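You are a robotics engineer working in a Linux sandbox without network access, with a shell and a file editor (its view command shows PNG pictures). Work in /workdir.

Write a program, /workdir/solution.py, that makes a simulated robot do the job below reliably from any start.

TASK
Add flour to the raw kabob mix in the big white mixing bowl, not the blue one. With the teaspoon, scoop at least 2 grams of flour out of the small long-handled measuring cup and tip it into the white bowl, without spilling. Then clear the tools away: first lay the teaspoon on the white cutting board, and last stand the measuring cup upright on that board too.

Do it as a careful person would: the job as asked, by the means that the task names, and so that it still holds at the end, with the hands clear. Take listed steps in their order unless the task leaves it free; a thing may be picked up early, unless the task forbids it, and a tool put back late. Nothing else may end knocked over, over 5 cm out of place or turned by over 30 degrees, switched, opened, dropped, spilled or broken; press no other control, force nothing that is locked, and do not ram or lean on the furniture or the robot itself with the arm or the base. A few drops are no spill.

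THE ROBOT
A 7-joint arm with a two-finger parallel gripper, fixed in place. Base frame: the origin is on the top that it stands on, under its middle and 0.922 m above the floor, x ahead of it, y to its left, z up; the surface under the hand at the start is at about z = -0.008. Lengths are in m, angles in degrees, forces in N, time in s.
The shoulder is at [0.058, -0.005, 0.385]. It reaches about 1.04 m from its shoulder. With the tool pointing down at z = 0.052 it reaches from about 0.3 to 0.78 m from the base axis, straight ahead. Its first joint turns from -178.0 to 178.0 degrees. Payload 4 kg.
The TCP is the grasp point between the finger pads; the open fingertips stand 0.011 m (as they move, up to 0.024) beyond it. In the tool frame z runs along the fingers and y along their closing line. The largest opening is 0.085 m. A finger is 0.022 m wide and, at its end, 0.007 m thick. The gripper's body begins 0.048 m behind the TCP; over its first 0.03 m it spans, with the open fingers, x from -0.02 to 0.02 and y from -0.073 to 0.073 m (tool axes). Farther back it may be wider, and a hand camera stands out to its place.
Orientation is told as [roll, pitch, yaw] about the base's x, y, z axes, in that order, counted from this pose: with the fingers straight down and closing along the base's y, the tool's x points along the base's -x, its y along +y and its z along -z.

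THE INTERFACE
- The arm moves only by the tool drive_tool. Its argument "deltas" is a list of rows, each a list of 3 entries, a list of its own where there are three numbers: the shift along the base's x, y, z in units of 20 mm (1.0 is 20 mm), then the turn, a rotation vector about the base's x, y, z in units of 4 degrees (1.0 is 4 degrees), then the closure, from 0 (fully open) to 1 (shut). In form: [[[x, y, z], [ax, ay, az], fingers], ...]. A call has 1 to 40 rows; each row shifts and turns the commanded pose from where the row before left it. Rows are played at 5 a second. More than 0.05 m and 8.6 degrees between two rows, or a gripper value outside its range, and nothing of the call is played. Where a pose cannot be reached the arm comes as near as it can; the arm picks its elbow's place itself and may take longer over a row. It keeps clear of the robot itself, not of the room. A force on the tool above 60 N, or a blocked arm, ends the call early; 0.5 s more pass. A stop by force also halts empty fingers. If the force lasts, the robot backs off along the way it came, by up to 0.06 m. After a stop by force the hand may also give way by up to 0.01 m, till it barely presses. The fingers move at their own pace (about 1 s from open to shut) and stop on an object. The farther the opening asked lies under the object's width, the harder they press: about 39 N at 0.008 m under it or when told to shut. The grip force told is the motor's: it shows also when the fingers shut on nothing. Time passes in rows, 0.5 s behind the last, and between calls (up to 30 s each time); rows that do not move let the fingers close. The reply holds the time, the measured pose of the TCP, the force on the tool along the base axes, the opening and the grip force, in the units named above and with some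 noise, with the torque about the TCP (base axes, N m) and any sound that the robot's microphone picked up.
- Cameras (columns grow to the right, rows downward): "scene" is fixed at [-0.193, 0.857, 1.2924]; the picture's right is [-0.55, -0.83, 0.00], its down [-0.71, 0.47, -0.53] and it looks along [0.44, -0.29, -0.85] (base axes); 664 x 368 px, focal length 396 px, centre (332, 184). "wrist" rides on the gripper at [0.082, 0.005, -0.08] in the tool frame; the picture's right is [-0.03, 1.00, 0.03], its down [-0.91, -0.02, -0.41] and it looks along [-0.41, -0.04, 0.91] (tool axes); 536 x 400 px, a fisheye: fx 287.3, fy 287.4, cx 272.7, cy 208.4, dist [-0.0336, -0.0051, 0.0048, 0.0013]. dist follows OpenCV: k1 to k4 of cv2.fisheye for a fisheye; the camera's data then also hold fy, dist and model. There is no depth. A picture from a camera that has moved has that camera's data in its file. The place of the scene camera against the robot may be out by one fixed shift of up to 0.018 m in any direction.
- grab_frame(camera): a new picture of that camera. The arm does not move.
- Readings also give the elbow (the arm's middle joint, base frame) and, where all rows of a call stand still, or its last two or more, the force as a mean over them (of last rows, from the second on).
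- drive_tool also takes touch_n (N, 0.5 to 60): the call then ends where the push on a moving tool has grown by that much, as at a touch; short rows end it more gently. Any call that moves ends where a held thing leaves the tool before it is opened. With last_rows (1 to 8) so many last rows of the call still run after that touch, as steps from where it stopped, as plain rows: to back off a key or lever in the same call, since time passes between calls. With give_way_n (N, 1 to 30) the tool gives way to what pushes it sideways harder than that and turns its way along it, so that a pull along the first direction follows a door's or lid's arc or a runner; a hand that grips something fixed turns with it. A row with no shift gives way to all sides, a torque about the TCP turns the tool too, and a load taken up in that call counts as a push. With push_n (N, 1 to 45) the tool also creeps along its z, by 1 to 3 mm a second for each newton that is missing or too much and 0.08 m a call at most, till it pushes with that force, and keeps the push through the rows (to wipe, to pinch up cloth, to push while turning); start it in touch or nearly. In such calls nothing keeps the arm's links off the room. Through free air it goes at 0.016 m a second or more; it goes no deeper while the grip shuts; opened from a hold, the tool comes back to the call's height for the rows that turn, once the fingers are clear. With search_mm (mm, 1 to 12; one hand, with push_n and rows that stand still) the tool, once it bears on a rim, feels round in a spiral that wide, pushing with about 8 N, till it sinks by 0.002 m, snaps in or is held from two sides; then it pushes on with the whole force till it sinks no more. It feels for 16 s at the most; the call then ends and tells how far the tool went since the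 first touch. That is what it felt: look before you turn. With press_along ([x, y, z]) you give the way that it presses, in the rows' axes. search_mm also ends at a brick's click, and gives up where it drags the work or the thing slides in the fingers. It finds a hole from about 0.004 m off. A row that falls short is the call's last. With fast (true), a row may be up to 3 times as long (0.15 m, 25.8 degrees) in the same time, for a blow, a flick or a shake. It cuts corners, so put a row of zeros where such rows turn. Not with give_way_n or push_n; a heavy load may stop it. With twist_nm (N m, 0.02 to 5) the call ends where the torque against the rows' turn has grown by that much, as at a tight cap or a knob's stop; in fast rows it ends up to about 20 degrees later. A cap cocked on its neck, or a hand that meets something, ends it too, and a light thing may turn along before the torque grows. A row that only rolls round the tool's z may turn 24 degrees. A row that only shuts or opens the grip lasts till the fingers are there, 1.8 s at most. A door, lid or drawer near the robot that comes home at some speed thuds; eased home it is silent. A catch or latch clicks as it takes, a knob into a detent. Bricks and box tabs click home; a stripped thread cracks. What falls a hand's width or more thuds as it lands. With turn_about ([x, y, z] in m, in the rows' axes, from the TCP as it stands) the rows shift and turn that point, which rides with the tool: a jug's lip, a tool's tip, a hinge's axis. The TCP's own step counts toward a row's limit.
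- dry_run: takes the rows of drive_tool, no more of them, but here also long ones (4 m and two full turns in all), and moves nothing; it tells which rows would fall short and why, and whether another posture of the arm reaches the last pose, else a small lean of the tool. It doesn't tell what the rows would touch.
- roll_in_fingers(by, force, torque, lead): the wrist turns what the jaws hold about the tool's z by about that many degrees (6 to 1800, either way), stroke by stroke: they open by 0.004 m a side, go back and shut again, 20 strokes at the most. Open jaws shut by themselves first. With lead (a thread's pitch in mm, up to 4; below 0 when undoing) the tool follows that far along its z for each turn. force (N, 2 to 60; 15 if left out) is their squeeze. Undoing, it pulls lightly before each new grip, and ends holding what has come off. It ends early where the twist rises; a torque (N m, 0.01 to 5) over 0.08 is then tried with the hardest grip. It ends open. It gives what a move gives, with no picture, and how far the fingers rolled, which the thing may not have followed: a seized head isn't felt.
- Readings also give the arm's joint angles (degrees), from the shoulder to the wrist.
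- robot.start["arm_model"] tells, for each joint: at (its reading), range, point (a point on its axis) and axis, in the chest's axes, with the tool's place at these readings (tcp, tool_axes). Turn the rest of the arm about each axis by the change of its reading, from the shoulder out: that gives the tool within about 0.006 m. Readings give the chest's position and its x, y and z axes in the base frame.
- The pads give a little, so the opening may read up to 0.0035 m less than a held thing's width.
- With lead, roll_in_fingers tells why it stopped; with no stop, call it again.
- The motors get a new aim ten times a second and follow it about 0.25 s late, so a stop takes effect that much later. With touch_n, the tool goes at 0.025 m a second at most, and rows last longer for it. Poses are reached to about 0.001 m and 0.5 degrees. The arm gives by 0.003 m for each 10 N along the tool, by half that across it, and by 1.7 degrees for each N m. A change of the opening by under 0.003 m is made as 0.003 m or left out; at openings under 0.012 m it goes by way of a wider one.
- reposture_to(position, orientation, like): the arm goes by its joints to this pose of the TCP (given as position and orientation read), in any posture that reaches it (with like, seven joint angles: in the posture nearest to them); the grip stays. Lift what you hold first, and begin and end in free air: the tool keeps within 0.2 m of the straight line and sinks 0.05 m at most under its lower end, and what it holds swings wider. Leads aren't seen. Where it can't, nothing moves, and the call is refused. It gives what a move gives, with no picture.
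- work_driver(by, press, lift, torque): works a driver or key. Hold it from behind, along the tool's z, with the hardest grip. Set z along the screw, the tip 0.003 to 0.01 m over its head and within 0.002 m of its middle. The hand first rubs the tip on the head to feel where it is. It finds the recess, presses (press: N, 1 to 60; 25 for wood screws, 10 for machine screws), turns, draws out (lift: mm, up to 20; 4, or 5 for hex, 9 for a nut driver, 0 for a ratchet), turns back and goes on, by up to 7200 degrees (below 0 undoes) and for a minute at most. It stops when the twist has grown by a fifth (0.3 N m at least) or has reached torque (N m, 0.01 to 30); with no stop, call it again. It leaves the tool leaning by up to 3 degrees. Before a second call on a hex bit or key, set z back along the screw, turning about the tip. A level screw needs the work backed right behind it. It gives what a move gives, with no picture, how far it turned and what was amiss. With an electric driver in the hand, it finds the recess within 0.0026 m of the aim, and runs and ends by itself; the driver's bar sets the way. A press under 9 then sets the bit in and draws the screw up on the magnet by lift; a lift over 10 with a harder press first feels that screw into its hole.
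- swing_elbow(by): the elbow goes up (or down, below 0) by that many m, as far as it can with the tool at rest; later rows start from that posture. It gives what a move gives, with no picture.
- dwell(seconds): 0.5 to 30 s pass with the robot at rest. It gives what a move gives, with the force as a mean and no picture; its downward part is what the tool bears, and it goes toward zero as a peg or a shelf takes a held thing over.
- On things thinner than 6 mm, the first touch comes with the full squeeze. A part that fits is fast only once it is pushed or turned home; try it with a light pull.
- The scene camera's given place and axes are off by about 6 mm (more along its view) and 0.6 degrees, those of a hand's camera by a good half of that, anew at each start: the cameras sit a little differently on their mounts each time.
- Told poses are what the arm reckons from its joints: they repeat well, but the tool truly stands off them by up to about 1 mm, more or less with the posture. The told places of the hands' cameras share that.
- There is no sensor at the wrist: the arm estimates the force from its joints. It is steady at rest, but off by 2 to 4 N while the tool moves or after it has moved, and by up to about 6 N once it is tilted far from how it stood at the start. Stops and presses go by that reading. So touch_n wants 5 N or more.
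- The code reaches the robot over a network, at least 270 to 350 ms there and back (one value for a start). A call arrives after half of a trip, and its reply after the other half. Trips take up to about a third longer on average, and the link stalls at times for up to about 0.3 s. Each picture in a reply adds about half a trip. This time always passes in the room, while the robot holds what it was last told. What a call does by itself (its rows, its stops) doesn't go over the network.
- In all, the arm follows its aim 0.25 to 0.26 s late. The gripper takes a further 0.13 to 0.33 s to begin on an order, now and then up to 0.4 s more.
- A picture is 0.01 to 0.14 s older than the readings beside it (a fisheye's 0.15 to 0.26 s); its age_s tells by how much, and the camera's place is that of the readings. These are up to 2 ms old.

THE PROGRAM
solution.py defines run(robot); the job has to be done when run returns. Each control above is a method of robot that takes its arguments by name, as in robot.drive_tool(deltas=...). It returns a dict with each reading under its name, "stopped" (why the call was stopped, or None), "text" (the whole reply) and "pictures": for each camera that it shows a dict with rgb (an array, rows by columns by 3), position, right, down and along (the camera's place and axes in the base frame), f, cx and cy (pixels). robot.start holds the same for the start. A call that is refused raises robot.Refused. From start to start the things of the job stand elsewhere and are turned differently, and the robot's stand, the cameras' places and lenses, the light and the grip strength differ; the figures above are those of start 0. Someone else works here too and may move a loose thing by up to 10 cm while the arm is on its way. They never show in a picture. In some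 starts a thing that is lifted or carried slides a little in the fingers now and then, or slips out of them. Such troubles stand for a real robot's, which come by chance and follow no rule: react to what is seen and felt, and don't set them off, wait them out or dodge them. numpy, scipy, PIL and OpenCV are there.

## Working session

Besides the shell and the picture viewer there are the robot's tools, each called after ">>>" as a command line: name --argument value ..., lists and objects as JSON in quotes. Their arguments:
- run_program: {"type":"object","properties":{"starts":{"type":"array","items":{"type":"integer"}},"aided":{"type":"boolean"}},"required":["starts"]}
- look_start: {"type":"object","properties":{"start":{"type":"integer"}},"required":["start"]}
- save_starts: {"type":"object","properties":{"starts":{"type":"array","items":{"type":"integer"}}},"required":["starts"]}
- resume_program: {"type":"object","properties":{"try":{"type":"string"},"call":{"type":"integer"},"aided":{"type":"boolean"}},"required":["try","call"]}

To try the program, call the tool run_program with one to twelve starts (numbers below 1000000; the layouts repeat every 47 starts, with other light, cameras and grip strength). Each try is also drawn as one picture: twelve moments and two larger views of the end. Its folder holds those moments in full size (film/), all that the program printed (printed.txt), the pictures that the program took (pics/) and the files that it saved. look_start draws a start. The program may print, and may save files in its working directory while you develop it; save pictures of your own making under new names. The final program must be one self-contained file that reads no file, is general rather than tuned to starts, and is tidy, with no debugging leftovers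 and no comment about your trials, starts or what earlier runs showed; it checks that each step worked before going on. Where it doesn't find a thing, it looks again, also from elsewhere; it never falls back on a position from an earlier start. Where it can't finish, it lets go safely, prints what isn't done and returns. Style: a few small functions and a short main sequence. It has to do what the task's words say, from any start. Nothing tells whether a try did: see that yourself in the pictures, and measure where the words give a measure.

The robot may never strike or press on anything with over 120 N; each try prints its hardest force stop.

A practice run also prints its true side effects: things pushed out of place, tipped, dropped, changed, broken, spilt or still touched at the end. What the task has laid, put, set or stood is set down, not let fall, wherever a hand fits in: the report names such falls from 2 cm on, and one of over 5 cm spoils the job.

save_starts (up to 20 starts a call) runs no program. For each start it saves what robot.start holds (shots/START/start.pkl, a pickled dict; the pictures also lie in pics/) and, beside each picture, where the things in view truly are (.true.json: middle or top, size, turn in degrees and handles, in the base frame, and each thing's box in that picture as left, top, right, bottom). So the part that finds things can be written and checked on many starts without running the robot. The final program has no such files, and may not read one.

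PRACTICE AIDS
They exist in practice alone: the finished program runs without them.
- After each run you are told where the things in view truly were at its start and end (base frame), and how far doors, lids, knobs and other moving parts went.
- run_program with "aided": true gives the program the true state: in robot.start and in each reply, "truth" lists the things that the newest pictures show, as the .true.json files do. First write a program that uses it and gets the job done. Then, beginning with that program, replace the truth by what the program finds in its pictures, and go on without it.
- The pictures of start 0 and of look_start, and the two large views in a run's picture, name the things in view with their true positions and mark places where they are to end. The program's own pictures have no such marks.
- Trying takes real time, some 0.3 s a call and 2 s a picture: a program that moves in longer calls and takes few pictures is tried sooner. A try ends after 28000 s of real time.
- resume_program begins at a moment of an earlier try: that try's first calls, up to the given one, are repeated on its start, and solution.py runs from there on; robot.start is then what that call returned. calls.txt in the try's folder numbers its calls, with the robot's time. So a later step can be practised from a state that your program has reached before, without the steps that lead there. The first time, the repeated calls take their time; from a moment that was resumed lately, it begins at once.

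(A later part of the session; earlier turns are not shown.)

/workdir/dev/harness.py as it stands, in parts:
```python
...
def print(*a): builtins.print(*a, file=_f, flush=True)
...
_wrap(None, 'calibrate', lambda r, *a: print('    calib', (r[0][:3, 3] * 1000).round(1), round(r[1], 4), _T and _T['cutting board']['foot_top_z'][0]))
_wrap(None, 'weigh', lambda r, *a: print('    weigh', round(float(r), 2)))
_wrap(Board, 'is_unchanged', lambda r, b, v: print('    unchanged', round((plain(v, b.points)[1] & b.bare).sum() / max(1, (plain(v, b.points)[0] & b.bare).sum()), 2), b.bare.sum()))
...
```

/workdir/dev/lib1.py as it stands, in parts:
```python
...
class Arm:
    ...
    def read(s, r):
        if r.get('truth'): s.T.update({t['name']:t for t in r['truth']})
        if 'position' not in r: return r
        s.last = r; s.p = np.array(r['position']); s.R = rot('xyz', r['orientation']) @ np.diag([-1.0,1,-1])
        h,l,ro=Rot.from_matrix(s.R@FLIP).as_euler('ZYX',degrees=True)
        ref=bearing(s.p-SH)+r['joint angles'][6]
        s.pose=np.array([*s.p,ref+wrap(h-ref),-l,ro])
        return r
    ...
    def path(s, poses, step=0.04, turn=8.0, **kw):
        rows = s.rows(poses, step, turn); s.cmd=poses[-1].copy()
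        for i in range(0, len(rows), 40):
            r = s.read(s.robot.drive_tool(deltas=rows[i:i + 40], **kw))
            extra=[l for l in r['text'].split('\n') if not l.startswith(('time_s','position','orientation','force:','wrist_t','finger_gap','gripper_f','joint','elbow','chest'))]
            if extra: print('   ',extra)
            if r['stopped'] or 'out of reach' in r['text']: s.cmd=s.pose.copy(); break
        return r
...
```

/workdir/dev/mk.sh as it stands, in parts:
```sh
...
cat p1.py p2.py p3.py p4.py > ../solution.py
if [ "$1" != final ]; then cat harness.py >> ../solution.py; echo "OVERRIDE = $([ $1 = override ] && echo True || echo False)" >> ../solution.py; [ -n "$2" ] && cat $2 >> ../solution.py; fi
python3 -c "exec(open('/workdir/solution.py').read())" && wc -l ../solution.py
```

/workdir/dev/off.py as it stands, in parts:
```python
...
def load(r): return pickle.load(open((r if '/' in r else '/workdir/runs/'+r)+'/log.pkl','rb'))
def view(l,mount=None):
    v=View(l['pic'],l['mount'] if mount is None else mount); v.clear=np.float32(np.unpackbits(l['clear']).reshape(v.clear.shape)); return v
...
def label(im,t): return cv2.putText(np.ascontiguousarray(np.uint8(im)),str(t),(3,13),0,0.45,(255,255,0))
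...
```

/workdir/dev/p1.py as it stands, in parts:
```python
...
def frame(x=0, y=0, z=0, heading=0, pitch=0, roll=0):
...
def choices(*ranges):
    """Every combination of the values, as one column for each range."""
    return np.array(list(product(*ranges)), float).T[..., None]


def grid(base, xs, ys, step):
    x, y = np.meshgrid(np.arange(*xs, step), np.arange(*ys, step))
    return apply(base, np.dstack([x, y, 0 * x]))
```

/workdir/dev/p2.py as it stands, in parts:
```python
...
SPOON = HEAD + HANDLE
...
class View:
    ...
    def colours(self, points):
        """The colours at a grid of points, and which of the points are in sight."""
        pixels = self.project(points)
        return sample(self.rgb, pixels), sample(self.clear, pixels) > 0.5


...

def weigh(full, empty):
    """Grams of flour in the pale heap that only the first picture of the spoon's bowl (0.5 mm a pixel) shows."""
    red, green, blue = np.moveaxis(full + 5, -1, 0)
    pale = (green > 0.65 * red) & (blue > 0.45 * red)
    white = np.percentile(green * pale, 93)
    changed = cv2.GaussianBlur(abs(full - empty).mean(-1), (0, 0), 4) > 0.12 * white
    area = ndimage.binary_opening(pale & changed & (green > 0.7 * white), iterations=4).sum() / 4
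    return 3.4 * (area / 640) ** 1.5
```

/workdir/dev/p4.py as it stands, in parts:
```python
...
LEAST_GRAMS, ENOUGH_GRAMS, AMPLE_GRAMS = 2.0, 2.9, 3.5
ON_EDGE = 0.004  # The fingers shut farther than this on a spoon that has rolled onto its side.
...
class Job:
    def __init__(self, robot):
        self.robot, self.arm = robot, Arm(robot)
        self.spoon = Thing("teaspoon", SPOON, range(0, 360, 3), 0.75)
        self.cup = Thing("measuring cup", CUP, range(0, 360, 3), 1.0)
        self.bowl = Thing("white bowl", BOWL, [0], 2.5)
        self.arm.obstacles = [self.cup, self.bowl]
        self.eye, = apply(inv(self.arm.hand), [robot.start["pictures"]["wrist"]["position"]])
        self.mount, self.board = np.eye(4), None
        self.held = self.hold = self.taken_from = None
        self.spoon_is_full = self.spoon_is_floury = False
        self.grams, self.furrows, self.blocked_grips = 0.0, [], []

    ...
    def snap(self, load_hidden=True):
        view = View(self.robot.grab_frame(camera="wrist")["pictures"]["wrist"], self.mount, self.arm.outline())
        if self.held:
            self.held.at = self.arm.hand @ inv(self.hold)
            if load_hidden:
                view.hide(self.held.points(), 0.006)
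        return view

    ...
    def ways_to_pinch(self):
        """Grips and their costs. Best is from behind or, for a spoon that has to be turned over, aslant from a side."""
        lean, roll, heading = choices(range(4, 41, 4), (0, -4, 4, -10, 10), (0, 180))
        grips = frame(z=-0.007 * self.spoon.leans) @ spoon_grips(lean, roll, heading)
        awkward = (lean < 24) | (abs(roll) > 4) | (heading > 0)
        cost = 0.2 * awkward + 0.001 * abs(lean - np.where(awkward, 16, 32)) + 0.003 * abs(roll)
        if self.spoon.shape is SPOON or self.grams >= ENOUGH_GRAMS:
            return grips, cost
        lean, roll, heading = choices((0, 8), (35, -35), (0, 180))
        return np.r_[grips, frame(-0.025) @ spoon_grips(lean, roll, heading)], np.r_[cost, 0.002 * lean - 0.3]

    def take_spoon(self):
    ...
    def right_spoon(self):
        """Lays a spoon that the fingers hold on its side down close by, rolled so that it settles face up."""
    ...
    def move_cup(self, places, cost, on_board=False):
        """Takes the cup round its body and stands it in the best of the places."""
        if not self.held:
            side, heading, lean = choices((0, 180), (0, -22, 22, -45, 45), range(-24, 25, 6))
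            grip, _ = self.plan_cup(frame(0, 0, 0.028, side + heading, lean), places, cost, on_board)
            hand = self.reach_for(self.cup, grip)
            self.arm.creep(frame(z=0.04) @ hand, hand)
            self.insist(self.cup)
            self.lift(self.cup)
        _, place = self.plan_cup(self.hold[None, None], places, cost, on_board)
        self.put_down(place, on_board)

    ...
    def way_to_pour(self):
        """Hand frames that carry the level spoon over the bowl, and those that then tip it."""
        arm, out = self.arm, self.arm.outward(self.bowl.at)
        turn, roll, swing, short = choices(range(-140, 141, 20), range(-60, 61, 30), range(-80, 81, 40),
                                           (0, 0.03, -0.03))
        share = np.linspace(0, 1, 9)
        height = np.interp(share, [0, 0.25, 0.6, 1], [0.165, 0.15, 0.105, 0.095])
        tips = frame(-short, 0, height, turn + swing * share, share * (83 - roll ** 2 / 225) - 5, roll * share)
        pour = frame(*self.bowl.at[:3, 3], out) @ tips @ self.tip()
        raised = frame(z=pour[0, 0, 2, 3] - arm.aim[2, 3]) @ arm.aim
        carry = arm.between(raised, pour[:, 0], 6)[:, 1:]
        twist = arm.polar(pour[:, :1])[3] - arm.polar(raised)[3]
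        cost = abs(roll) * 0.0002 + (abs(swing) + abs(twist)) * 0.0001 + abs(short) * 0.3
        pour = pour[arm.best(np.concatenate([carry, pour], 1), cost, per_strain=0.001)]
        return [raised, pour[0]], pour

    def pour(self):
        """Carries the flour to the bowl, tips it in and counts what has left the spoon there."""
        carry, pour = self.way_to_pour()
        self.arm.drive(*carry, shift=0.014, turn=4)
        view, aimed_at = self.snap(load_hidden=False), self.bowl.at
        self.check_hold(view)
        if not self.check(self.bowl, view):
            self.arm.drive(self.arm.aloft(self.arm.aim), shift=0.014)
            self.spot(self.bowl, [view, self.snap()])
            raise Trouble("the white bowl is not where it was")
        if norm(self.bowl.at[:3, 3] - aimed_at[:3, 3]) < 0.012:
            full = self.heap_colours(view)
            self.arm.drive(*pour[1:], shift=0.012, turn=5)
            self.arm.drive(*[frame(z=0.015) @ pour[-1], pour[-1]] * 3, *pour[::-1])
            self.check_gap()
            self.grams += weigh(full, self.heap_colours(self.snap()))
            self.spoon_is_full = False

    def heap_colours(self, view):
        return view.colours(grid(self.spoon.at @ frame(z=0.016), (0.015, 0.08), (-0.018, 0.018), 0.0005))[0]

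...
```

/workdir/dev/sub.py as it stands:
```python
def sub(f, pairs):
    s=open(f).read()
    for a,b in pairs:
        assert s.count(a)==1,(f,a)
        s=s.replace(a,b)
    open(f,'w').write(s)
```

```bash
cd /workdir/dev; cp final_v1.py ../solution.py; cat sh2.py; python3 sh2.py 054_start268 '[30,32,33,34,36,37,41,42,45,49,53,61]'
```

```text
from off import *
L=load(sys.argv[1]); ids=eval(sys.argv[2]); nc=int(sys.argv[3]) if len(sys.argv)>3 else 3
ims=[]
for i in ids:
    l=L[i]; v=view(l); im=None
    for n,S in (('teaspoon',SPOON),('measuring cup',CUP)):
        at,s=l['est'][n]
        if at is not None: im=draw(v,apply(at,np.concatenate(S)*s),im=im)
    ims.append(label(l['pic']['rgb'].copy() if im is None else im,'%d %s'%(i,l['tag'])))
while len(ims)%nc: ims.append(ims[0]*0)
cv2.imwrite('/workdir/dev/m.png',np.vstack([np.hstack(ims[i:i+nc]) for i in range(0,len(ims),nc)])[...,::-1])
```

View /workdir/dev/m.png

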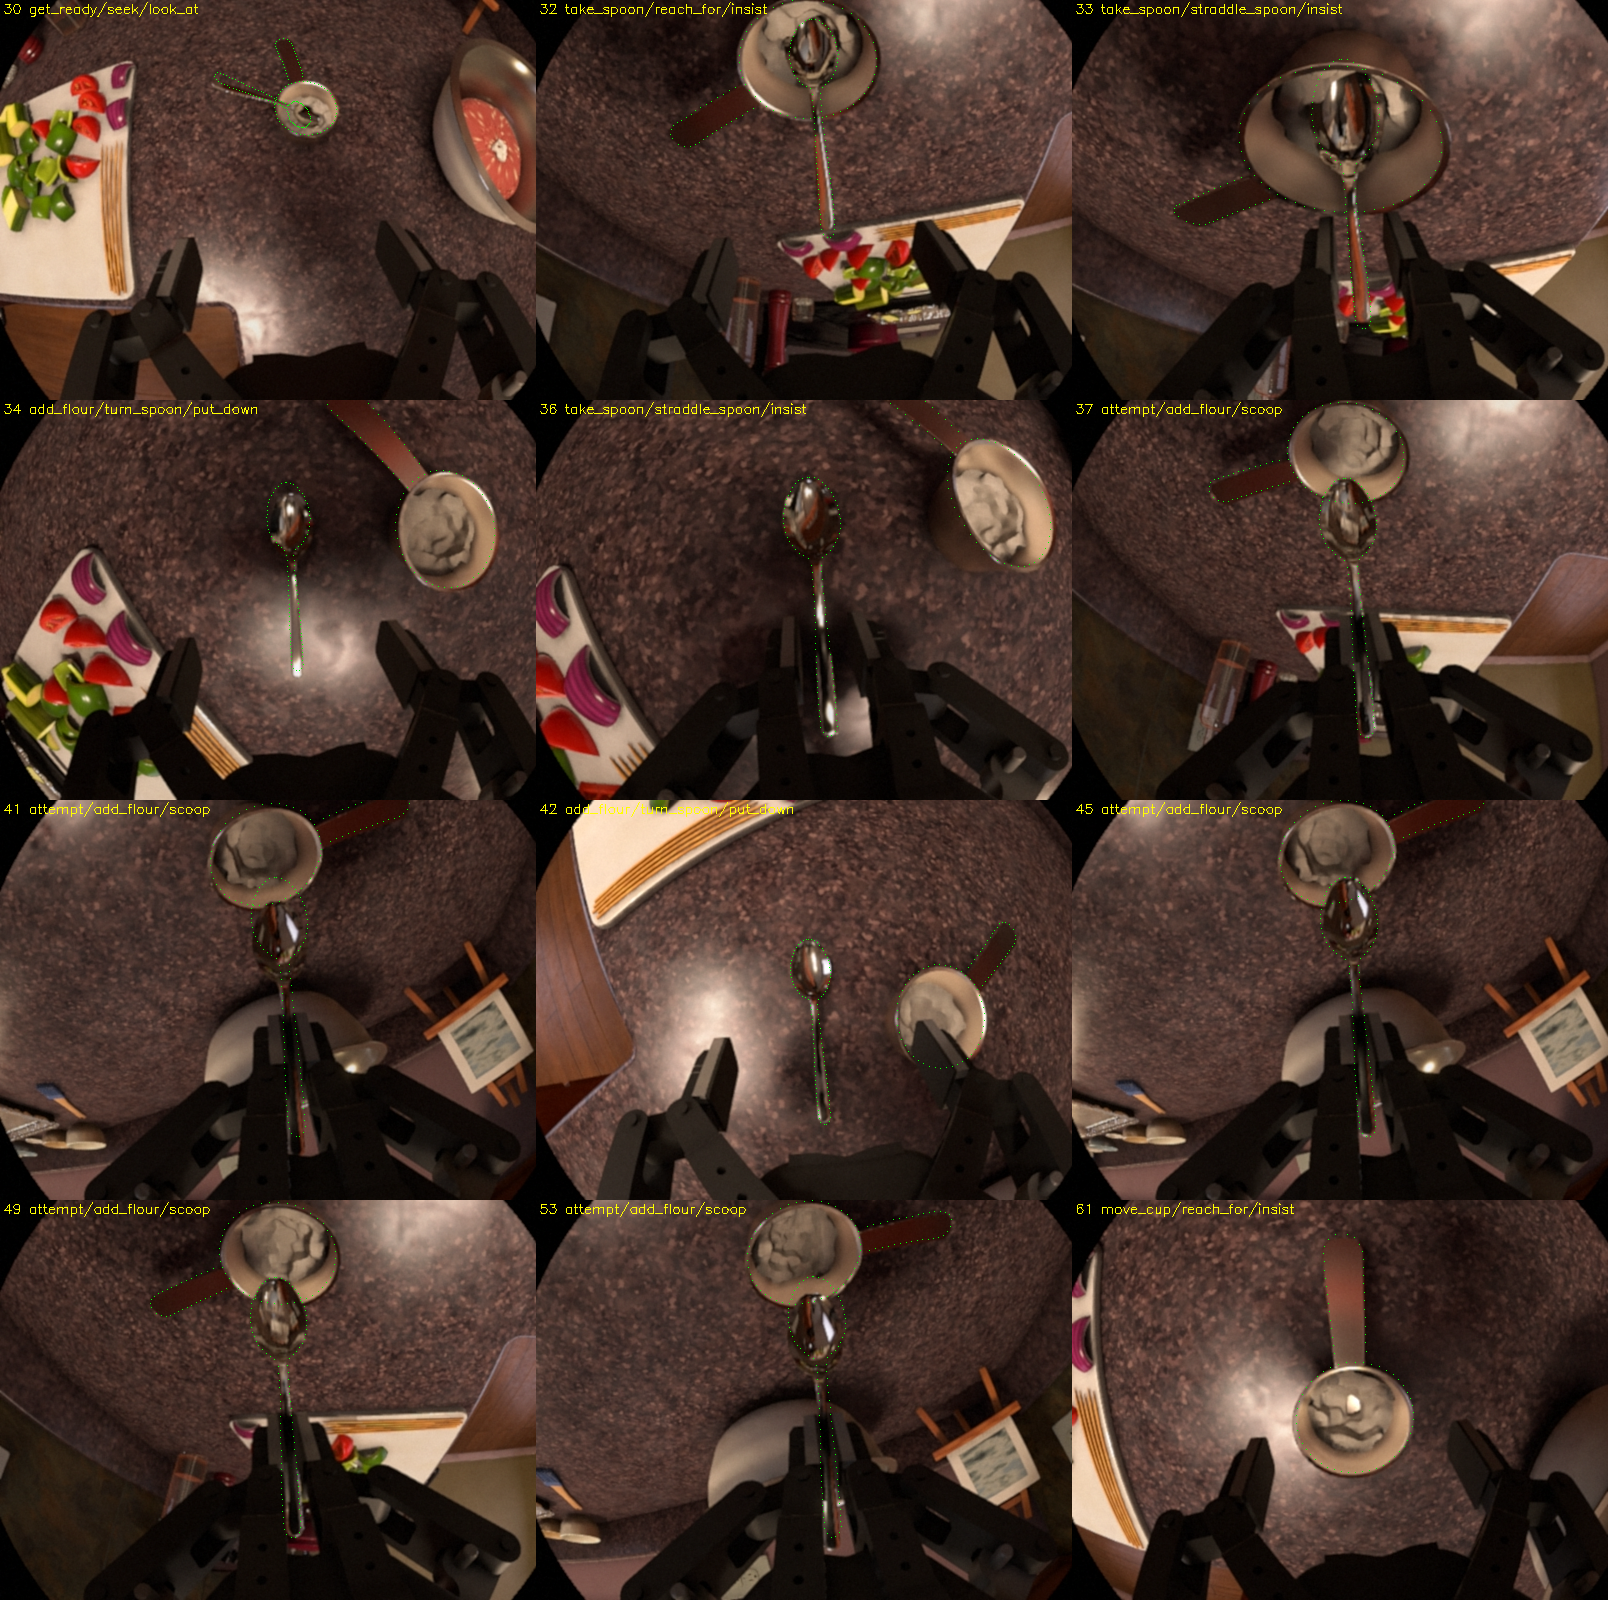

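```bash
cd /workdir/dev; python3 sh2.py 054_start268 '[7,8,17,18,39,47,51,55,56,57,58,59]'
```

```text
(no output)
```

View /workdir/dev/m.png

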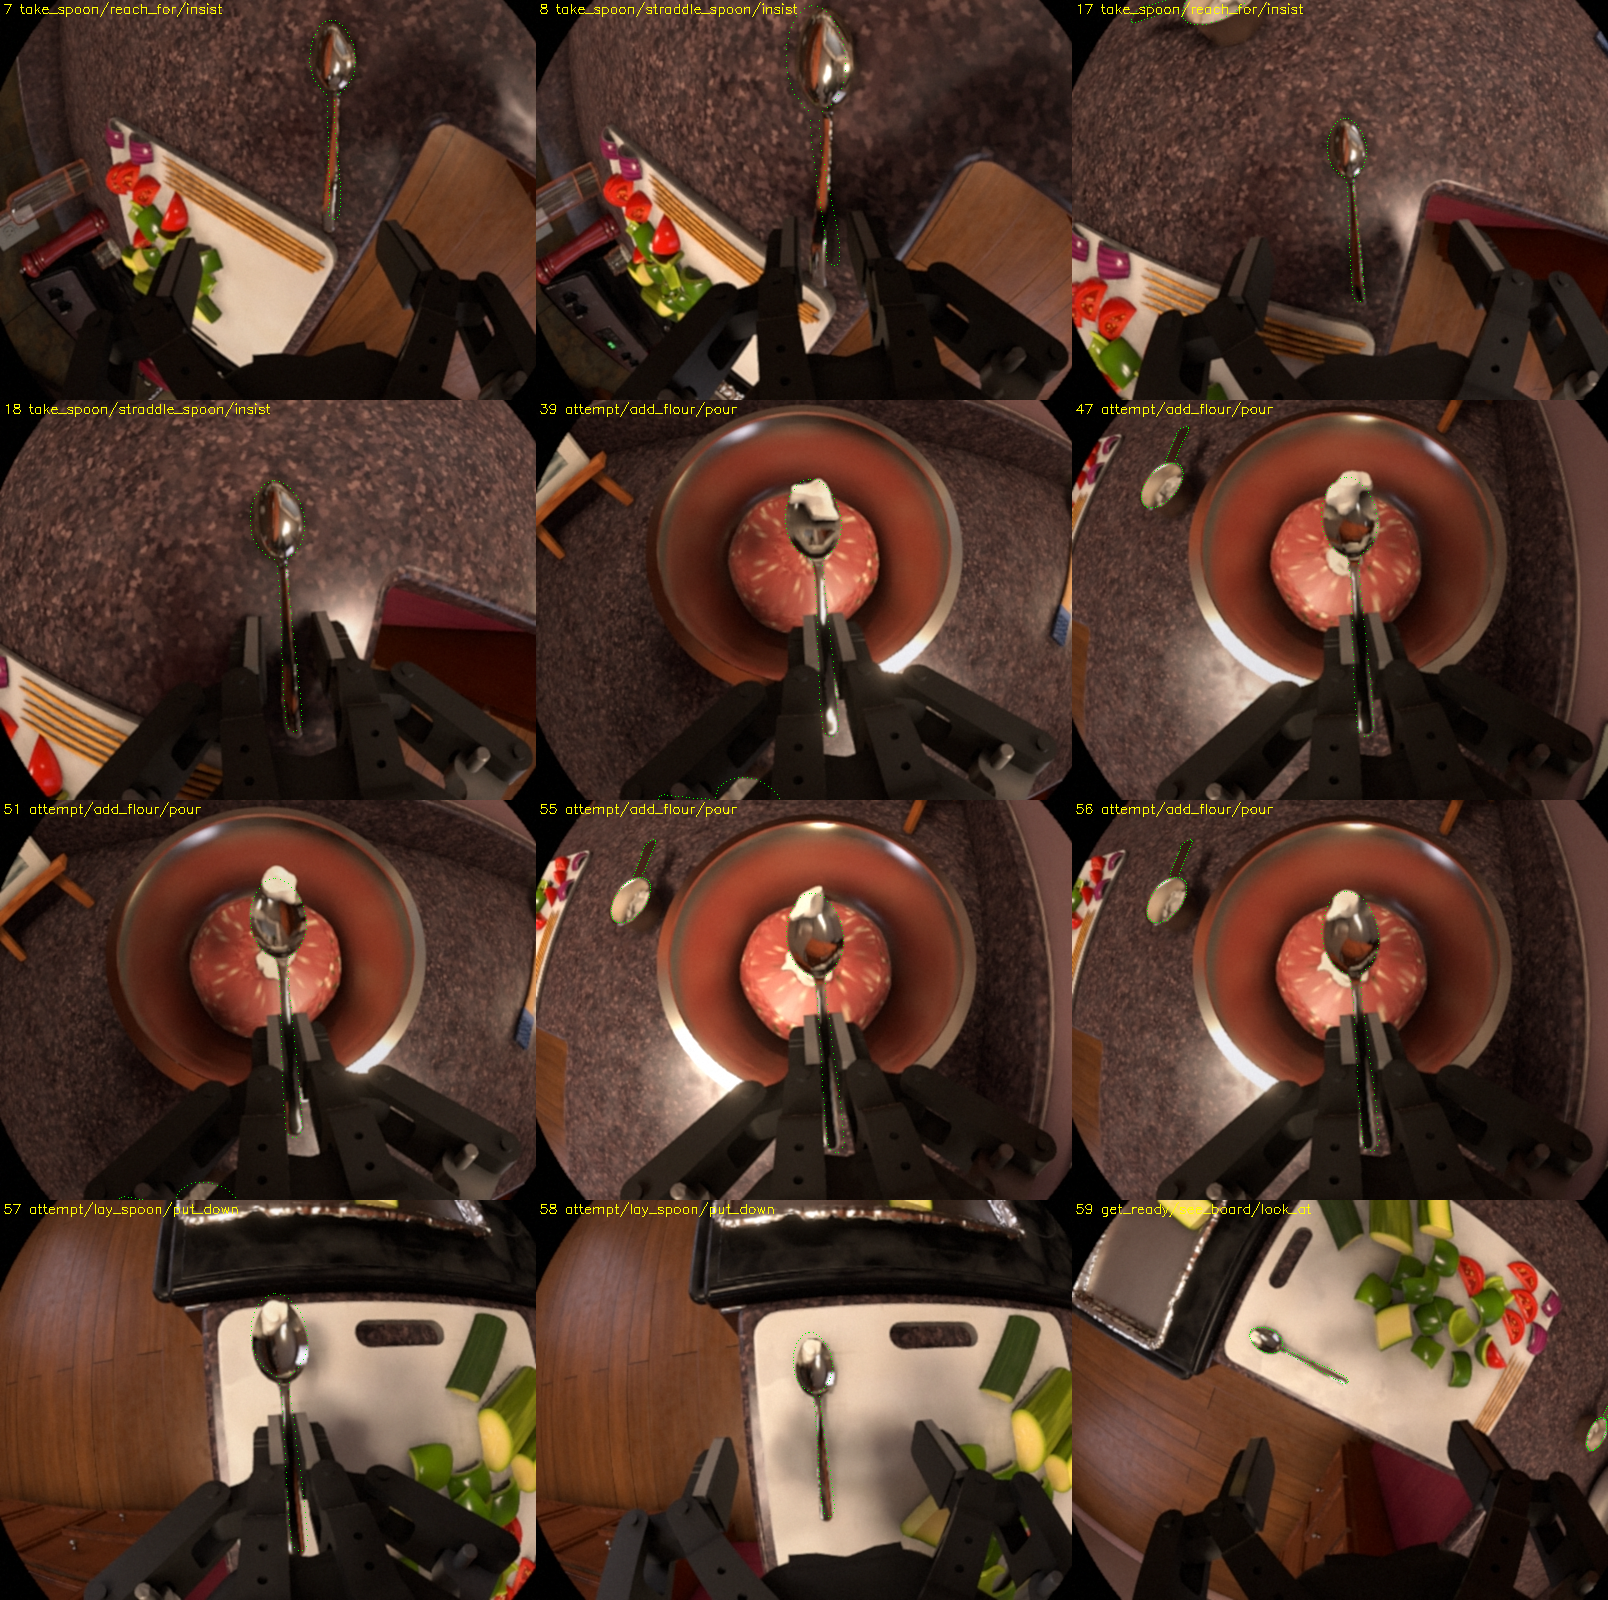

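```bash
cd /workdir; printf 'def run(robot):\n    robot.dwell(seconds=0.5)\n' > solution.py; awk '$2>=557 && $2<=559 || $2>=675.5 && $2<=677 || $2>=914 && $2<=916 || $2>=602 && $2<=603.5|| $2>=863 && $2<=864.5' runs/054_start268/calls.txt
```

```text
236 557.4 s drive_tool
237 557.6 s grab_frame
238 558.1 s grab_frame
254 602.5 s drive_tool
255 602.8 s grab_frame
290 675.9 s drive_tool
291 676.2 s grab_frame
292 676.7 s grab_frame
352 863.4 s drive_tool
353 863.7 s grab_frame
368 914.5 s drive_tool
369 914.8 s grab_frame
```

>>> resume_program --try "054_start268" --call 292

```text
start 268: the program ran to its end; ended at 682 s after 1 calls; force stops 0; side effects: none; picture: runs/056_start268/film.png
truly, at the start (base frame, m): teaspoon middle [0.467, 0.517, 0.003], turned 48.0 degrees; measuring cup of flour middle [0.615, 0.577, 0.018], turned 59.0 degrees; mixing bowl middle [0.761, 0.344, 0.053], turned -167.0 degrees; cutting board middle [0.244, 0.801, 0.001], turned -39.0 degrees; bamboo skewer middle [0.354, 0.629, 0.009], turned 50.0 degrees; bamboo skewer middle [0.342, 0.636, 0.009], turned 51.0 degrees; bamboo skewer middle [0.351, 0.636, 0.009], turned 51.0 degrees; bamboo skewer middle [0.338, 0.642, 0.009], turned 52.0 degrees; bamboo skewer middle [0.335, 0.649, 0.009], turned 53.0 degrees
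truly, at the end (base frame, m): teaspoon middle [0.572, 0.551, 0.04], turned -10.0 degrees; measuring cup of flour middle [0.626, 0.575, 0.018], turned 61.0 degrees; mixing bowl middle [0.761, 0.344, 0.053], turned -167.0 degrees; cutting board middle [0.244, 0.801, 0.001], turned -39.0 degrees; bamboo skewer middle [0.354, 0.629, 0.009], turned 50.0 degrees; piece of red onion middle [0.436, 0.742, 0.015], turned 62.0 degrees; bamboo skewer middle [0.351, 0.636, 0.009], turned 51.0 degrees; bamboo skewer middle [0.342, 0.636, 0.009], turned 51.0 degrees; bamboo skewer middle [0.338, 0.642, 0.009], turned 52.0 degrees; bamboo skewer middle [0.335, 0.649, 0.009], turned 53.0 degrees; piece of red onion middle [0.476, 0.796, 0.015], turned 42.0 degrees; tomato wedge middle [0.349, 0.727, 0.02], turned 121.0 degrees; tomato wedge middle [0.391, 0.769, 0.02], turned -71.0 degrees; tomato wedge middle [0.42, 0.799, 0.02], turned -64.0 degrees; piece of green pepper middle [0.328, 0.738, 0.019], turned -102.0 degrees; raw kabob mix middle [0.761, 0.344, 0.022]
```

```bash
cd /workdir/dev; cp final_v1.py ../solution.py; cat > t26.py <<'E'
from off import *
import glob,os
ims=[]
for d in sorted(glob.glob('../runs/03[126]*')+glob.glob('../runs/048*')+glob.glob('../runs/054*')):
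    n=os.path.basename(d); L=load(n)
    P=[l for l in L if l['tag'].endswith('pour')]
    if not P: continue
    row=[l['pic']['rgb'][55:175,232:322] for l in P[:-1:2]][:4]
    row+= [row[0]*0]*(4-len(row))+[P[-1]['pic']['rgb'][55:175,232:322]]
    ims.append(label(np.ascontiguousarray(np.hstack(row+[row[0][:,:10]*0+255])),n))
while len(ims)%4: ims.append(ims[0]*0)
cv2.imwrite('m.png',np.vstack([np.hstack(ims[i:i+4]) for i in range(0,len(ims),4)])[...,::-1])
E
python3 t26.py
```

```text
(no output)
```

View /workdir/dev/m.png

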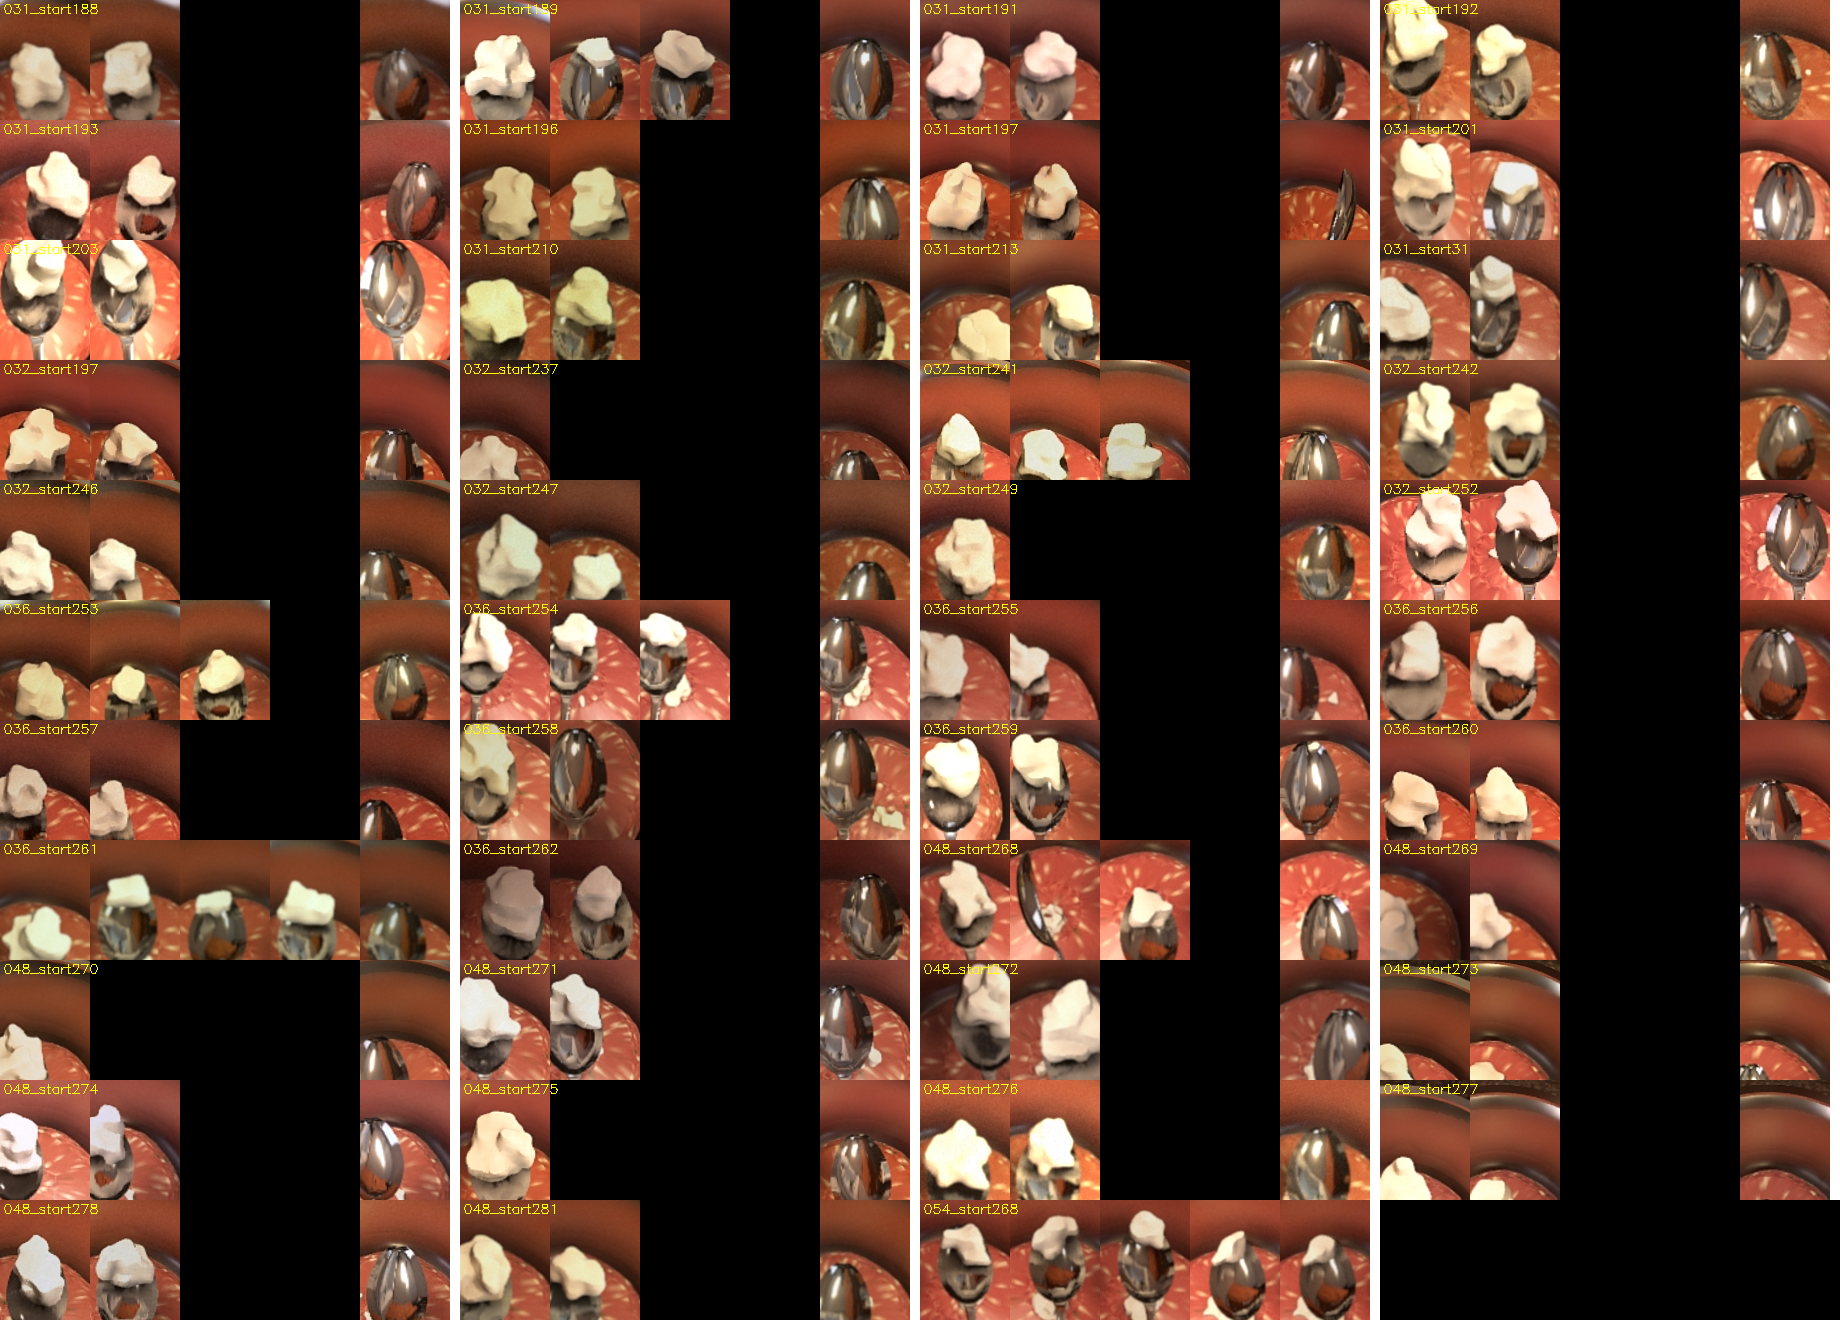

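```bash
cd /workdir/dev; cat off.py dry.py; python3 - <<'E'
from sub import sub
sub('p2.py',[
('''def weigh(full, empty):
    """Grams of flour in the pale heap that only the first picture of the spoon's bowl (0.5 mm a pixel) shows."""
    red, green, blue = np.moveaxis(full + 5, -1, 0)
    pale = (green > 0.65 * red) & (blue > 0.45 * red)
    white = np.percentile(green * pale, 93)
    changed = cv2.GaussianBlur(abs(full - empty).mean(-1), (0, 0), 4) > 0.12 * white
    area = ndimage.binary_opening(pale & changed & (green > 0.7 * white), iterations=4).sum() / 4
    return 3.4 * (area / 640) ** 1.5
''','''def weigh(before, after):
    """Grams of flour that have left the spoon's bowl between two pictures of it (0.5 mm a pixel), and that stay."""
    red, green, blue = np.moveaxis(np.array([before, after]) + 5, -1, 0)
    pale = (green > 0.65 * red) & (blue > 0.45 * red)
    white = np.percentile(green[0] * pale[0], 93)
    changed = cv2.GaussianBlur(abs(before - after).mean(-1), (0, 0), 4) > 0.12 * white
    heap, rest = pale & (green > 0.7 * white)
    areas = np.array([ndimage.binary_opening(part, iterations=4).sum() / 4 for part in (heap & changed, rest)])
    return 3.4 * (areas / 640) ** 1.5
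'''),
])
sub('harness.py',[("print('    weigh', round(float(r), 2))","print('    weigh', '%.2f/%.2f' % tuple(r))")])
E
cat > t27.py <<'E'
from off import *
import glob,os
out=[]
for d in sorted(glob.glob('../runs/03[0126]*')+glob.glob('../runs/048*')+glob.glob('../runs/054*')):
    n=os.path.basename(d); L=load(n); txt=open(d+'/dbg.txt').read().split('\n')
    ids=[int(txt[i-1].split()[0][1:]) for i,t in enumerate(txt) if 'weigh' in t]
    for i in ids:
        a,b=L[i-1],L[i]
        G=lambda l:view(l).colours(grid(l['hand']@inv(b['hold'])@frame(z=.016),(0.015,0.08),(-0.018,0.018),0.0005))[0]
        out.append((round(float(weigh(G(a),G(b))[1]),2),n,i))
print(len(out),sorted(out)[::-1][:25])
E
python3 t27.py
```

```text
exec(open('/workdir/dev/p1.py').read()+open('/workdir/dev/p2.py').read()+open('/workdir/dev/p3.py').read()+open('/workdir/dev/p4.py').read())
import pickle,glob,sys,time
np.set_printoptions(precision=3,suppress=True,linewidth=200)
from mont import montage
def load(r): return pickle.load(open((r if '/' in r else '/workdir/runs/'+r)+'/log.pkl','rb'))
def view(l,mount=None):
    v=View(l['pic'],l['mount'] if mount is None else mount); v.clear=np.float32(np.unpackbits(l['clear']).reshape(v.clear.shape)); return v
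def true(l,n):
    t=l['truth'][{'spoon':'teaspoon','cup':'measuring cup of flour','bowl':'mixing bowl'}[n]]; s=t['size'][0]/(.252 if n=='bowl' else .14)
    return frame(*t['centre'][:2],t['foot_top_z'][0],t['yaw'])@frame(-.0345*s*(n=='cup')),s
def draw(v,pts,k=1,im=None,col=(0,255,0)):
    im=cv2.resize(v.picture['rgb'],None,fx=k,fy=k,interpolation=cv2.INTER_CUBIC) if im is None else im
    for p in v.project(pts): cv2.circle(im,tuple(int(round((c+.5)*k-.5)) for c in p),1 if k>1 else 0,col,-1)
    return im
def label(im,t): return cv2.putText(np.ascontiguousarray(np.uint8(im)),str(t),(3,13),0,0.45,(255,255,0))
import json
class Fake:
    class Refused(Exception): pass
    def __init__(s,n): s.start=pickle.load(open(f'/workdir/shots/{n}/start.pkl','rb'))
def layout(n):
    """A job with the true places of a saved start."""
    T=[]
    for f in glob.glob(f'/workdir/shots/{n}/pics/*.true.json'):
        J=json.load(open(f)); T+=J if isinstance(J,list) else J['things']
    l=dict(truth={t['name']:t for t in T}); j=Job(Fake(n)); j.arm.counter=board_of(l)
    for th,k in ((j.spoon,'spoon'),(j.cup,'cup'),(j.bowl,'bowl')): th.at,th.size=true(l,k)
    return j
def board_of(l):
    t=l['truth']['cutting board']; B=frame(*t['centre'][:2],t['foot_top_z'][0],t['yaw'])
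    return B@frame(heading=180) if inv(B)[1,3]>0 else B

class _A:
    def __init__(s,l): s.hand,s.gap=l['hand'],l['gap']
def view2(l): return View(l['pic'],l['mount'],Arm.outline(_A(l)))
from off import *
import off, traceback
class FB(Board):
    def __init__(s,top,spoon=None):
        s.top=top; P=grid(np.eye(4),*zip(-s.HALF,s.HALF),s.STEP); x,y=P[...,0],P[...,1]
        s.bare=(x>-.195)&(x<.15)&(y>-.155)&((y<-.065)|((x<-.1)&(y<0)))
        if spoon is not None:
            for p in apply(inv(top),spoon): s.bare&=np.hypot(x-p[0],y-p[1])>.006
        s.open=s.bare|(y<-.14)
    def is_unchanged(s,v): return True
def dry(n,seed=0,verbose=False):
    j=layout(n); a=j.arm; B=a.counter; out=[]; rng=np.random.default_rng(seed*100+n); worst=[9]
    if seed:
        th=[j.spoon,j.spoon,j.cup,j.bowl][seed%4]; at0=th.at
        for _ in range(200):
            th.at=frame(*(unit(rng.uniform(0,360))*rng.uniform(.05,.1)))@at0
            q=apply(inv(B),th.points()); oth=np.concatenate([t.points() for t in (j.spoon,j.cup,j.bowl) if t is not th])
            if q[:,0].min()>.22 and q[:,0].max()<.95 and np.maximum(q[:,0]-.29,q[:,1]+.17).min()>0 and norm((th.points()[:,None]-oth)[...,:2],axis=-1).min()>.02 and norm(j.cup.at[:2,3]-j.bowl.at[:2,3])>.17 and norm(th.at[:2,3])>.28: break
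        else: th.at=at0
    def setp(h):
        hd,p,r=Rotation.from_matrix(h[:3,:3]).as_euler('ZYX',degrees=True)
        a.reading=dict(a.reading,position=h[:3,3],orientation=[-r,-p,hd-180],stopped=None); a.aim=h; return a.reading
    wr=lambda H:(H@frame(z=a.links[2]))[...,:3,3]
    def note(w):
        u,v,z=apply(inv(B),w).T; worst[0]=min(worst[0],np.maximum(.13-v,.5-z).min()-.046)
    def drive(*H,**k):
        for h in H:
            W=a.between(a.aim,h,8); note(wr(W)); sp=norm(wr(W)-a.shoulder,axis=-1)
            if sp.max()>.736 or sp.min()<.245: out.append('REACH:%s:%.3f-%.3f'%([s.name for s in traceback.extract_stack()][-2],sp.min(),sp.max()))
            setp(h)
        if j.held:
            f=min(a.footing(j.held.footprints(h@inv(j.hold)).mean(0)[None])[0] for h in H)
            if f<.015: out.append('VOID:%s:%d'%([s.name for s in traceback.extract_stack()][-2],f*1000))
        return False
    def rep(position,orientation,like):
        h=frame(*position,orientation[2]+180,-orientation[1],-orientation[0]); w=np.array([wr(x)-a.shoulder for x in (a.aim,h)])
        pol=np.linspace(*np.c_[norm(w[:,:2],axis=1),bearing(w),w[:,2]],12); note(np.array([r*unit(b)+z*UP for r,b,z in pol])+a.shoulder)
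        if j.held and 'carry' in [s.name for s in traceback.extract_stack()]: out.append('high')
        if norm(wr(h)-a.shoulder)>.736: out.append('REPREACH')
        return setp(h)
    a.drive=drive; j.robot.reposture_to=rep
    a.lower=lambda h:(setp(h),0)[1]
    a.grip=lambda o:(a.reading.update(finger_gap=max(o,.007)),setattr(a,'opening',o))
    j.snap=lambda **k:None; j.check=lambda *x:True; j.check_hold=lambda v:True; j.heap_colours=lambda v:None; off.weigh=lambda *x:float(sys.argv[3]) if len(sys.argv)>3 else 4
    def sb():
        top=B@BOARD_TOP; [j.look_at(top@frame(x,-.07),.34,-15) for x in (-.08,.1)]; j.board=FB(top,j.spoon.points())
    j.see_board=sb
    b0=a.best
    def best(ways,cost,**k):
        i=b0(ways,cost,**k); nm=traceback.extract_stack()[-2].name
        if nm!='look_at': out.append('%s:%d'%(nm[:4]+nm[-2:],a.room(ways[i]).min()*1000)+('(q6 %d)'%a.posture(ways[i])[5].min() if a.posture(ways[i])[5].min()<5 else ''))
        return i
    a.best=best
    for t in (j.spoon,j.cup,j.bowl): t.lost=False
    try:
        j.scan()
        for st in (j.make_room,j.add_flour,j.lay_spoon,j.stand_cup):
            j.get_ready(()); st()
            if st==j.make_room: out.append('cup r %.2f %s'%(a.distance(j.cup.at),(inv(B)@j.cup.at)[:2,3].round(2)))
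        j.withdraw()
    except Trouble as e: out.append('FAIL %s %s'%([s.name for s in traceback.extract_tb(e.__traceback__)][-3],e))
    print(n,seed,'cupb %.3f'%worst[0],' '.join(out),np.ravel(j.furrows),flush=True)
if __name__=='__main__':
    from multiprocessing import Pool
    cv2.setNumThreads(1)
    with Pool(2) as p: p.starmap(dry,[(n,s) for s in eval(sys.argv[2]) for n in eval(sys.argv[1])],1)
111 [(1.15, '031_start203', 17), (0.89, '031_start31', 21), (0.86, '030_start31', 27), (0.8, '031_start189', 20), (0.73, '031_start203', 13), (0.71, '048_start268', 45), (0.67, '054_start268', 56), (0.66, '048_start273', 21), (0.66, '030_start74', 23), (0.63, '036_start261', 42), (0.63, '030_start35', 17), (0.62, '030_start32', 17), (0.55, '048_start278', 13), (0.54, '031_start196', 17), (0.48, '054_start268', 48), (0.47, '030_start168', 33), (0.42, '030_start31', 23), (0.39, '032_start241', 32), (0.38, '030_start32', 13), (0.35, '036_start259', 27), (0.34, '030_start35', 13), (0.33, '031_start213', 18), (0.31, '032_start241', 36), (0.28, '048_start268', 56), (0.28, '030_start168', 29)]
```

```bash
cd /workdir/dev; sed -i 's/out.append((round(float(weigh(G(a),G(b))\[1\]),2),n,i))/g,r=weigh(G(a),G(b)); out.append((round(float(r\/(g+.01)),2),round(float(g),2),n,i))/; s/\[:25\]/[:12]/' t27.py; python3 t27.py
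```

```text
111 [(70.52, 0.0, '048_start268', 45), (2.74, 0.23, '054_start268', 56), (1.64, 0.47, '031_start189', 20), (1.18, 0.53, '036_start261', 42), (0.9, 0.98, '031_start31', 21), (0.87, 0.98, '030_start31', 27), (0.74, 1.55, '031_start203', 17), (0.58, 1.14, '048_start273', 21), (0.48, 1.35, '030_start74', 23), (0.45, 1.05, '054_start268', 48), (0.4, 1.04, '030_start31', 23), (0.32, 0.86, '048_start268', 56)]
```

```bash
cd /workdir/dev; python3 - <<'E'
from sub import sub
sub('p4.py',[
('''        turn, roll, swing, short = choices(range(-140, 141, 20), range(-60, 61, 30), range(-80, 81, 40),
                                           (0, 0.03, -0.03))
        share = np.linspace(0, 1, 9)
        height = np.interp(share, [0, 0.25, 0.6, 1], [0.165, 0.15, 0.105, 0.095])
        tips = frame(-short, 0, height, turn + swing * share, share * (83 - roll ** 2 / 225) - 5, roll * share)
''','''        turn, roll, swing, short, steeper = choices(range(-140, 141, 20), range(-60, 61, 30), range(-80, 81, 40),
                                                    (0, 0.03, -0.03), (0, 12, 24) if self.flour_sticks else [0])
        share = np.linspace(0, 1, 9)
        height = np.interp(share, [0, 0.25, 0.6, 1], [0.165, 0.15, 0.105, 0.095]) + steeper * share / 1000
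        pitch = share * (83 + steeper - roll ** 2 / 225) - 5
        tips = frame(-short, 0, height, turn + swing * share, pitch, roll * share)
'''),
("+ abs(short) * 0.3\n","+ abs(short) * 0.3 - steeper * 0.002\n"),
('''            self.grams += weigh(full, self.heap_colours(self.snap()))
            self.spoon_is_full = False
''','''            gone, left = weigh(full, self.heap_colours(self.snap()))
            self.grams += gone
            self.spoon_is_full = self.flour_sticks = left > gone and not self.flour_sticks
'''),
('''        self.spoon_is_full = self.spoon_is_floury = False
        self.grams,''','''        self.spoon_is_full = self.spoon_is_floury = self.flour_sticks = False
        self.grams,'''),
('''        """Carries the flour to the bowl, tips it in and counts what has left the spoon there."""''',
 '''        """Carries the flour to the bowl, tips it in and sees how much has left the spoon and how much sticks to it."""'''),
('''        if self.spoon.shape is SPOON or self.grams >= ENOUGH_GRAMS:
''','''        if self.spoon.shape is SPOON:
'''),
('''        if not self.held:
            self.take_spoon()
        x, y, heading = choices(np.arange(-0.18''','''        if not self.held:
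            self.take_spoon()
        if self.arm.gap < ON_EDGE:
            self.right_spoon()
            self.take_spoon()
        x, y, heading = choices(np.arange(-0.18'''),
])
sub('dry.py',[("off.weigh=lambda *x:float(sys.argv[3]) if len(sys.argv)>3 else 4","off.weigh=lambda *x:(out.append('tilt'+str(TT[-1])),(0,1) if len(TT)==1 else (4,0))[1]; TT=[]; w0=j.way_to_pour\n    def w1():\n        c,p=w0(); TT.append(int(np.degrees(np.arccos((p[-1]@inv(j.hold))[2,2])))); return c,p\n    j.way_to_pour=w1")])
E
awk 'length>120{print FILENAME": "FNR}' p?.py; time timeout 550 python3 dry.py 'list(range(0,47,3))' '[0]' | cut -c1-210
```

```text
3 0 cupb 0.083 cup r 0.53 [ 0.53 -0.2 ] takeon:17 scooop:26 way_ur:28 tilt76 way_ur:40 tilt88 lay_on:29 planup:9 planup:28 [-110.]
0 0 cupb 0.119 cup r 0.66 [ 0.47 -0.06] takeon:17 scooop:26 way_ur:47 tilt76 way_ur:19 tilt88 lay_on:29 planup:9 planup:34 [-80.]
6 0 cupb 0.130 cup r 0.60 [ 0.42 -0.12] takeon:12(q6 -19) scooop:26 way_ur:37 tilt76 way_ur:38 tilt88 lay_on:29 planup:9 planup:32 [-100.]
9 0 cupb 0.119 cup r 0.69 [ 0.49 -0.05] takeon:7 scooop:19 way_ur:26 tilt76 way_ur:27 tilt96 lay_on:30 planup:9 planup:34 [80.]
12 0 cupb 0.117 cup r 0.61 [ 0.45 -0.13] takeon:17 scooop:26 way_ur:42 tilt76 way_ur:28 tilt96 lay_on:29 planup:9 planup:33 [-100.]
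15 0 cupb 0.117 cup r 0.47 [ 0.46 -0.27] takeon:19 turnon:17 takeon:17 scooop:20 way_ur:30 tilt76 way_ur:38 tilt88 lay_on:29 planup:9 planup:25 [-80.]
18 0 cupb 0.178 cup r 0.60 [ 0.48 -0.22] takeon:17 scooop:26 way_ur:37 tilt76 way_ur:32 tilt88 lay_on:29 planup:5 planup:10 [-50.]
21 0 cupb 0.095 cup r 0.69 [ 0.46 -0.03] takeon:19 turnon:13 takeon:18 scooop:25 way_ur:19 tilt76 way_ur:25 tilt88 lay_on:30 planup:9 planup:31 [-100.]
24 0 cupb 0.122 cup r 0.69 [ 0.53 -0.07] takeon:19 turnon:17 takeon:17 scooop:26 way_ur:25 tilt76 way_ur:17 tilt96 lay_on:29 planup:9 planup:34 [-100.]
27 0 cupb 0.037 planup:9(q6 -10) planup:22 cup r 0.39 [0.45 0.03] takeon:19 turnon:17 takeon:17 scooop:14 way_ur:28 tilt76 way_ur:12 tilt82 lay_on:29 high planup:9 planup:26 [-100.]
30 0 cupb 0.163 cup r 0.69 [ 0.46 -0.13] takeon:19 turnon:17 takeon:17 scooop:26 way_ur:23 tilt76 way_ur:46 tilt88 lay_on:29 planup:7 planup:11 [-100.]
33 0 cupb 0.110 cup r 0.77 [0.43 0.03] takeon:17(q6 -12) scooop:15 way_ur:30 tilt76 way_ur:40 tilt88 lay_on:29 planup:5 planup:33 [-90.]
36 0 cupb 0.104 cup r 0.74 [0.47 0.  ] takeon:17 scooop:16 way_ur:50 tilt76 way_ur:49 tilt88 lay_on:29 planup:7 planup:33 [-90.]
39 0 cupb 0.070 cup r 0.70 [0.44 0.  ] takeon:17 scooop:19 way_ur:32 tilt78 way_ur:25 tilt102 lay_on:29 planup:9 planup:33 [-100.]
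42 0 cupb 0.092 cup r 0.63 [ 0.44 -0.09] takeon:19 turnon:17 takeon:17 scooop:26 way_ur:22 tilt76 way_ur:23 tilt96 lay_on:29 planup:9 planup:34 [-90.]
45 0 cupb 0.101 cup r 0.59 [ 0.46 -0.11] takeon:17 scooop:26 way_ur:25 tilt76 way_ur:34 tilt88 lay_on:29 planup:10 planup:33 [-100.]
real	0m38.610s
user	1m12.623s
sys	0m1.862s
```

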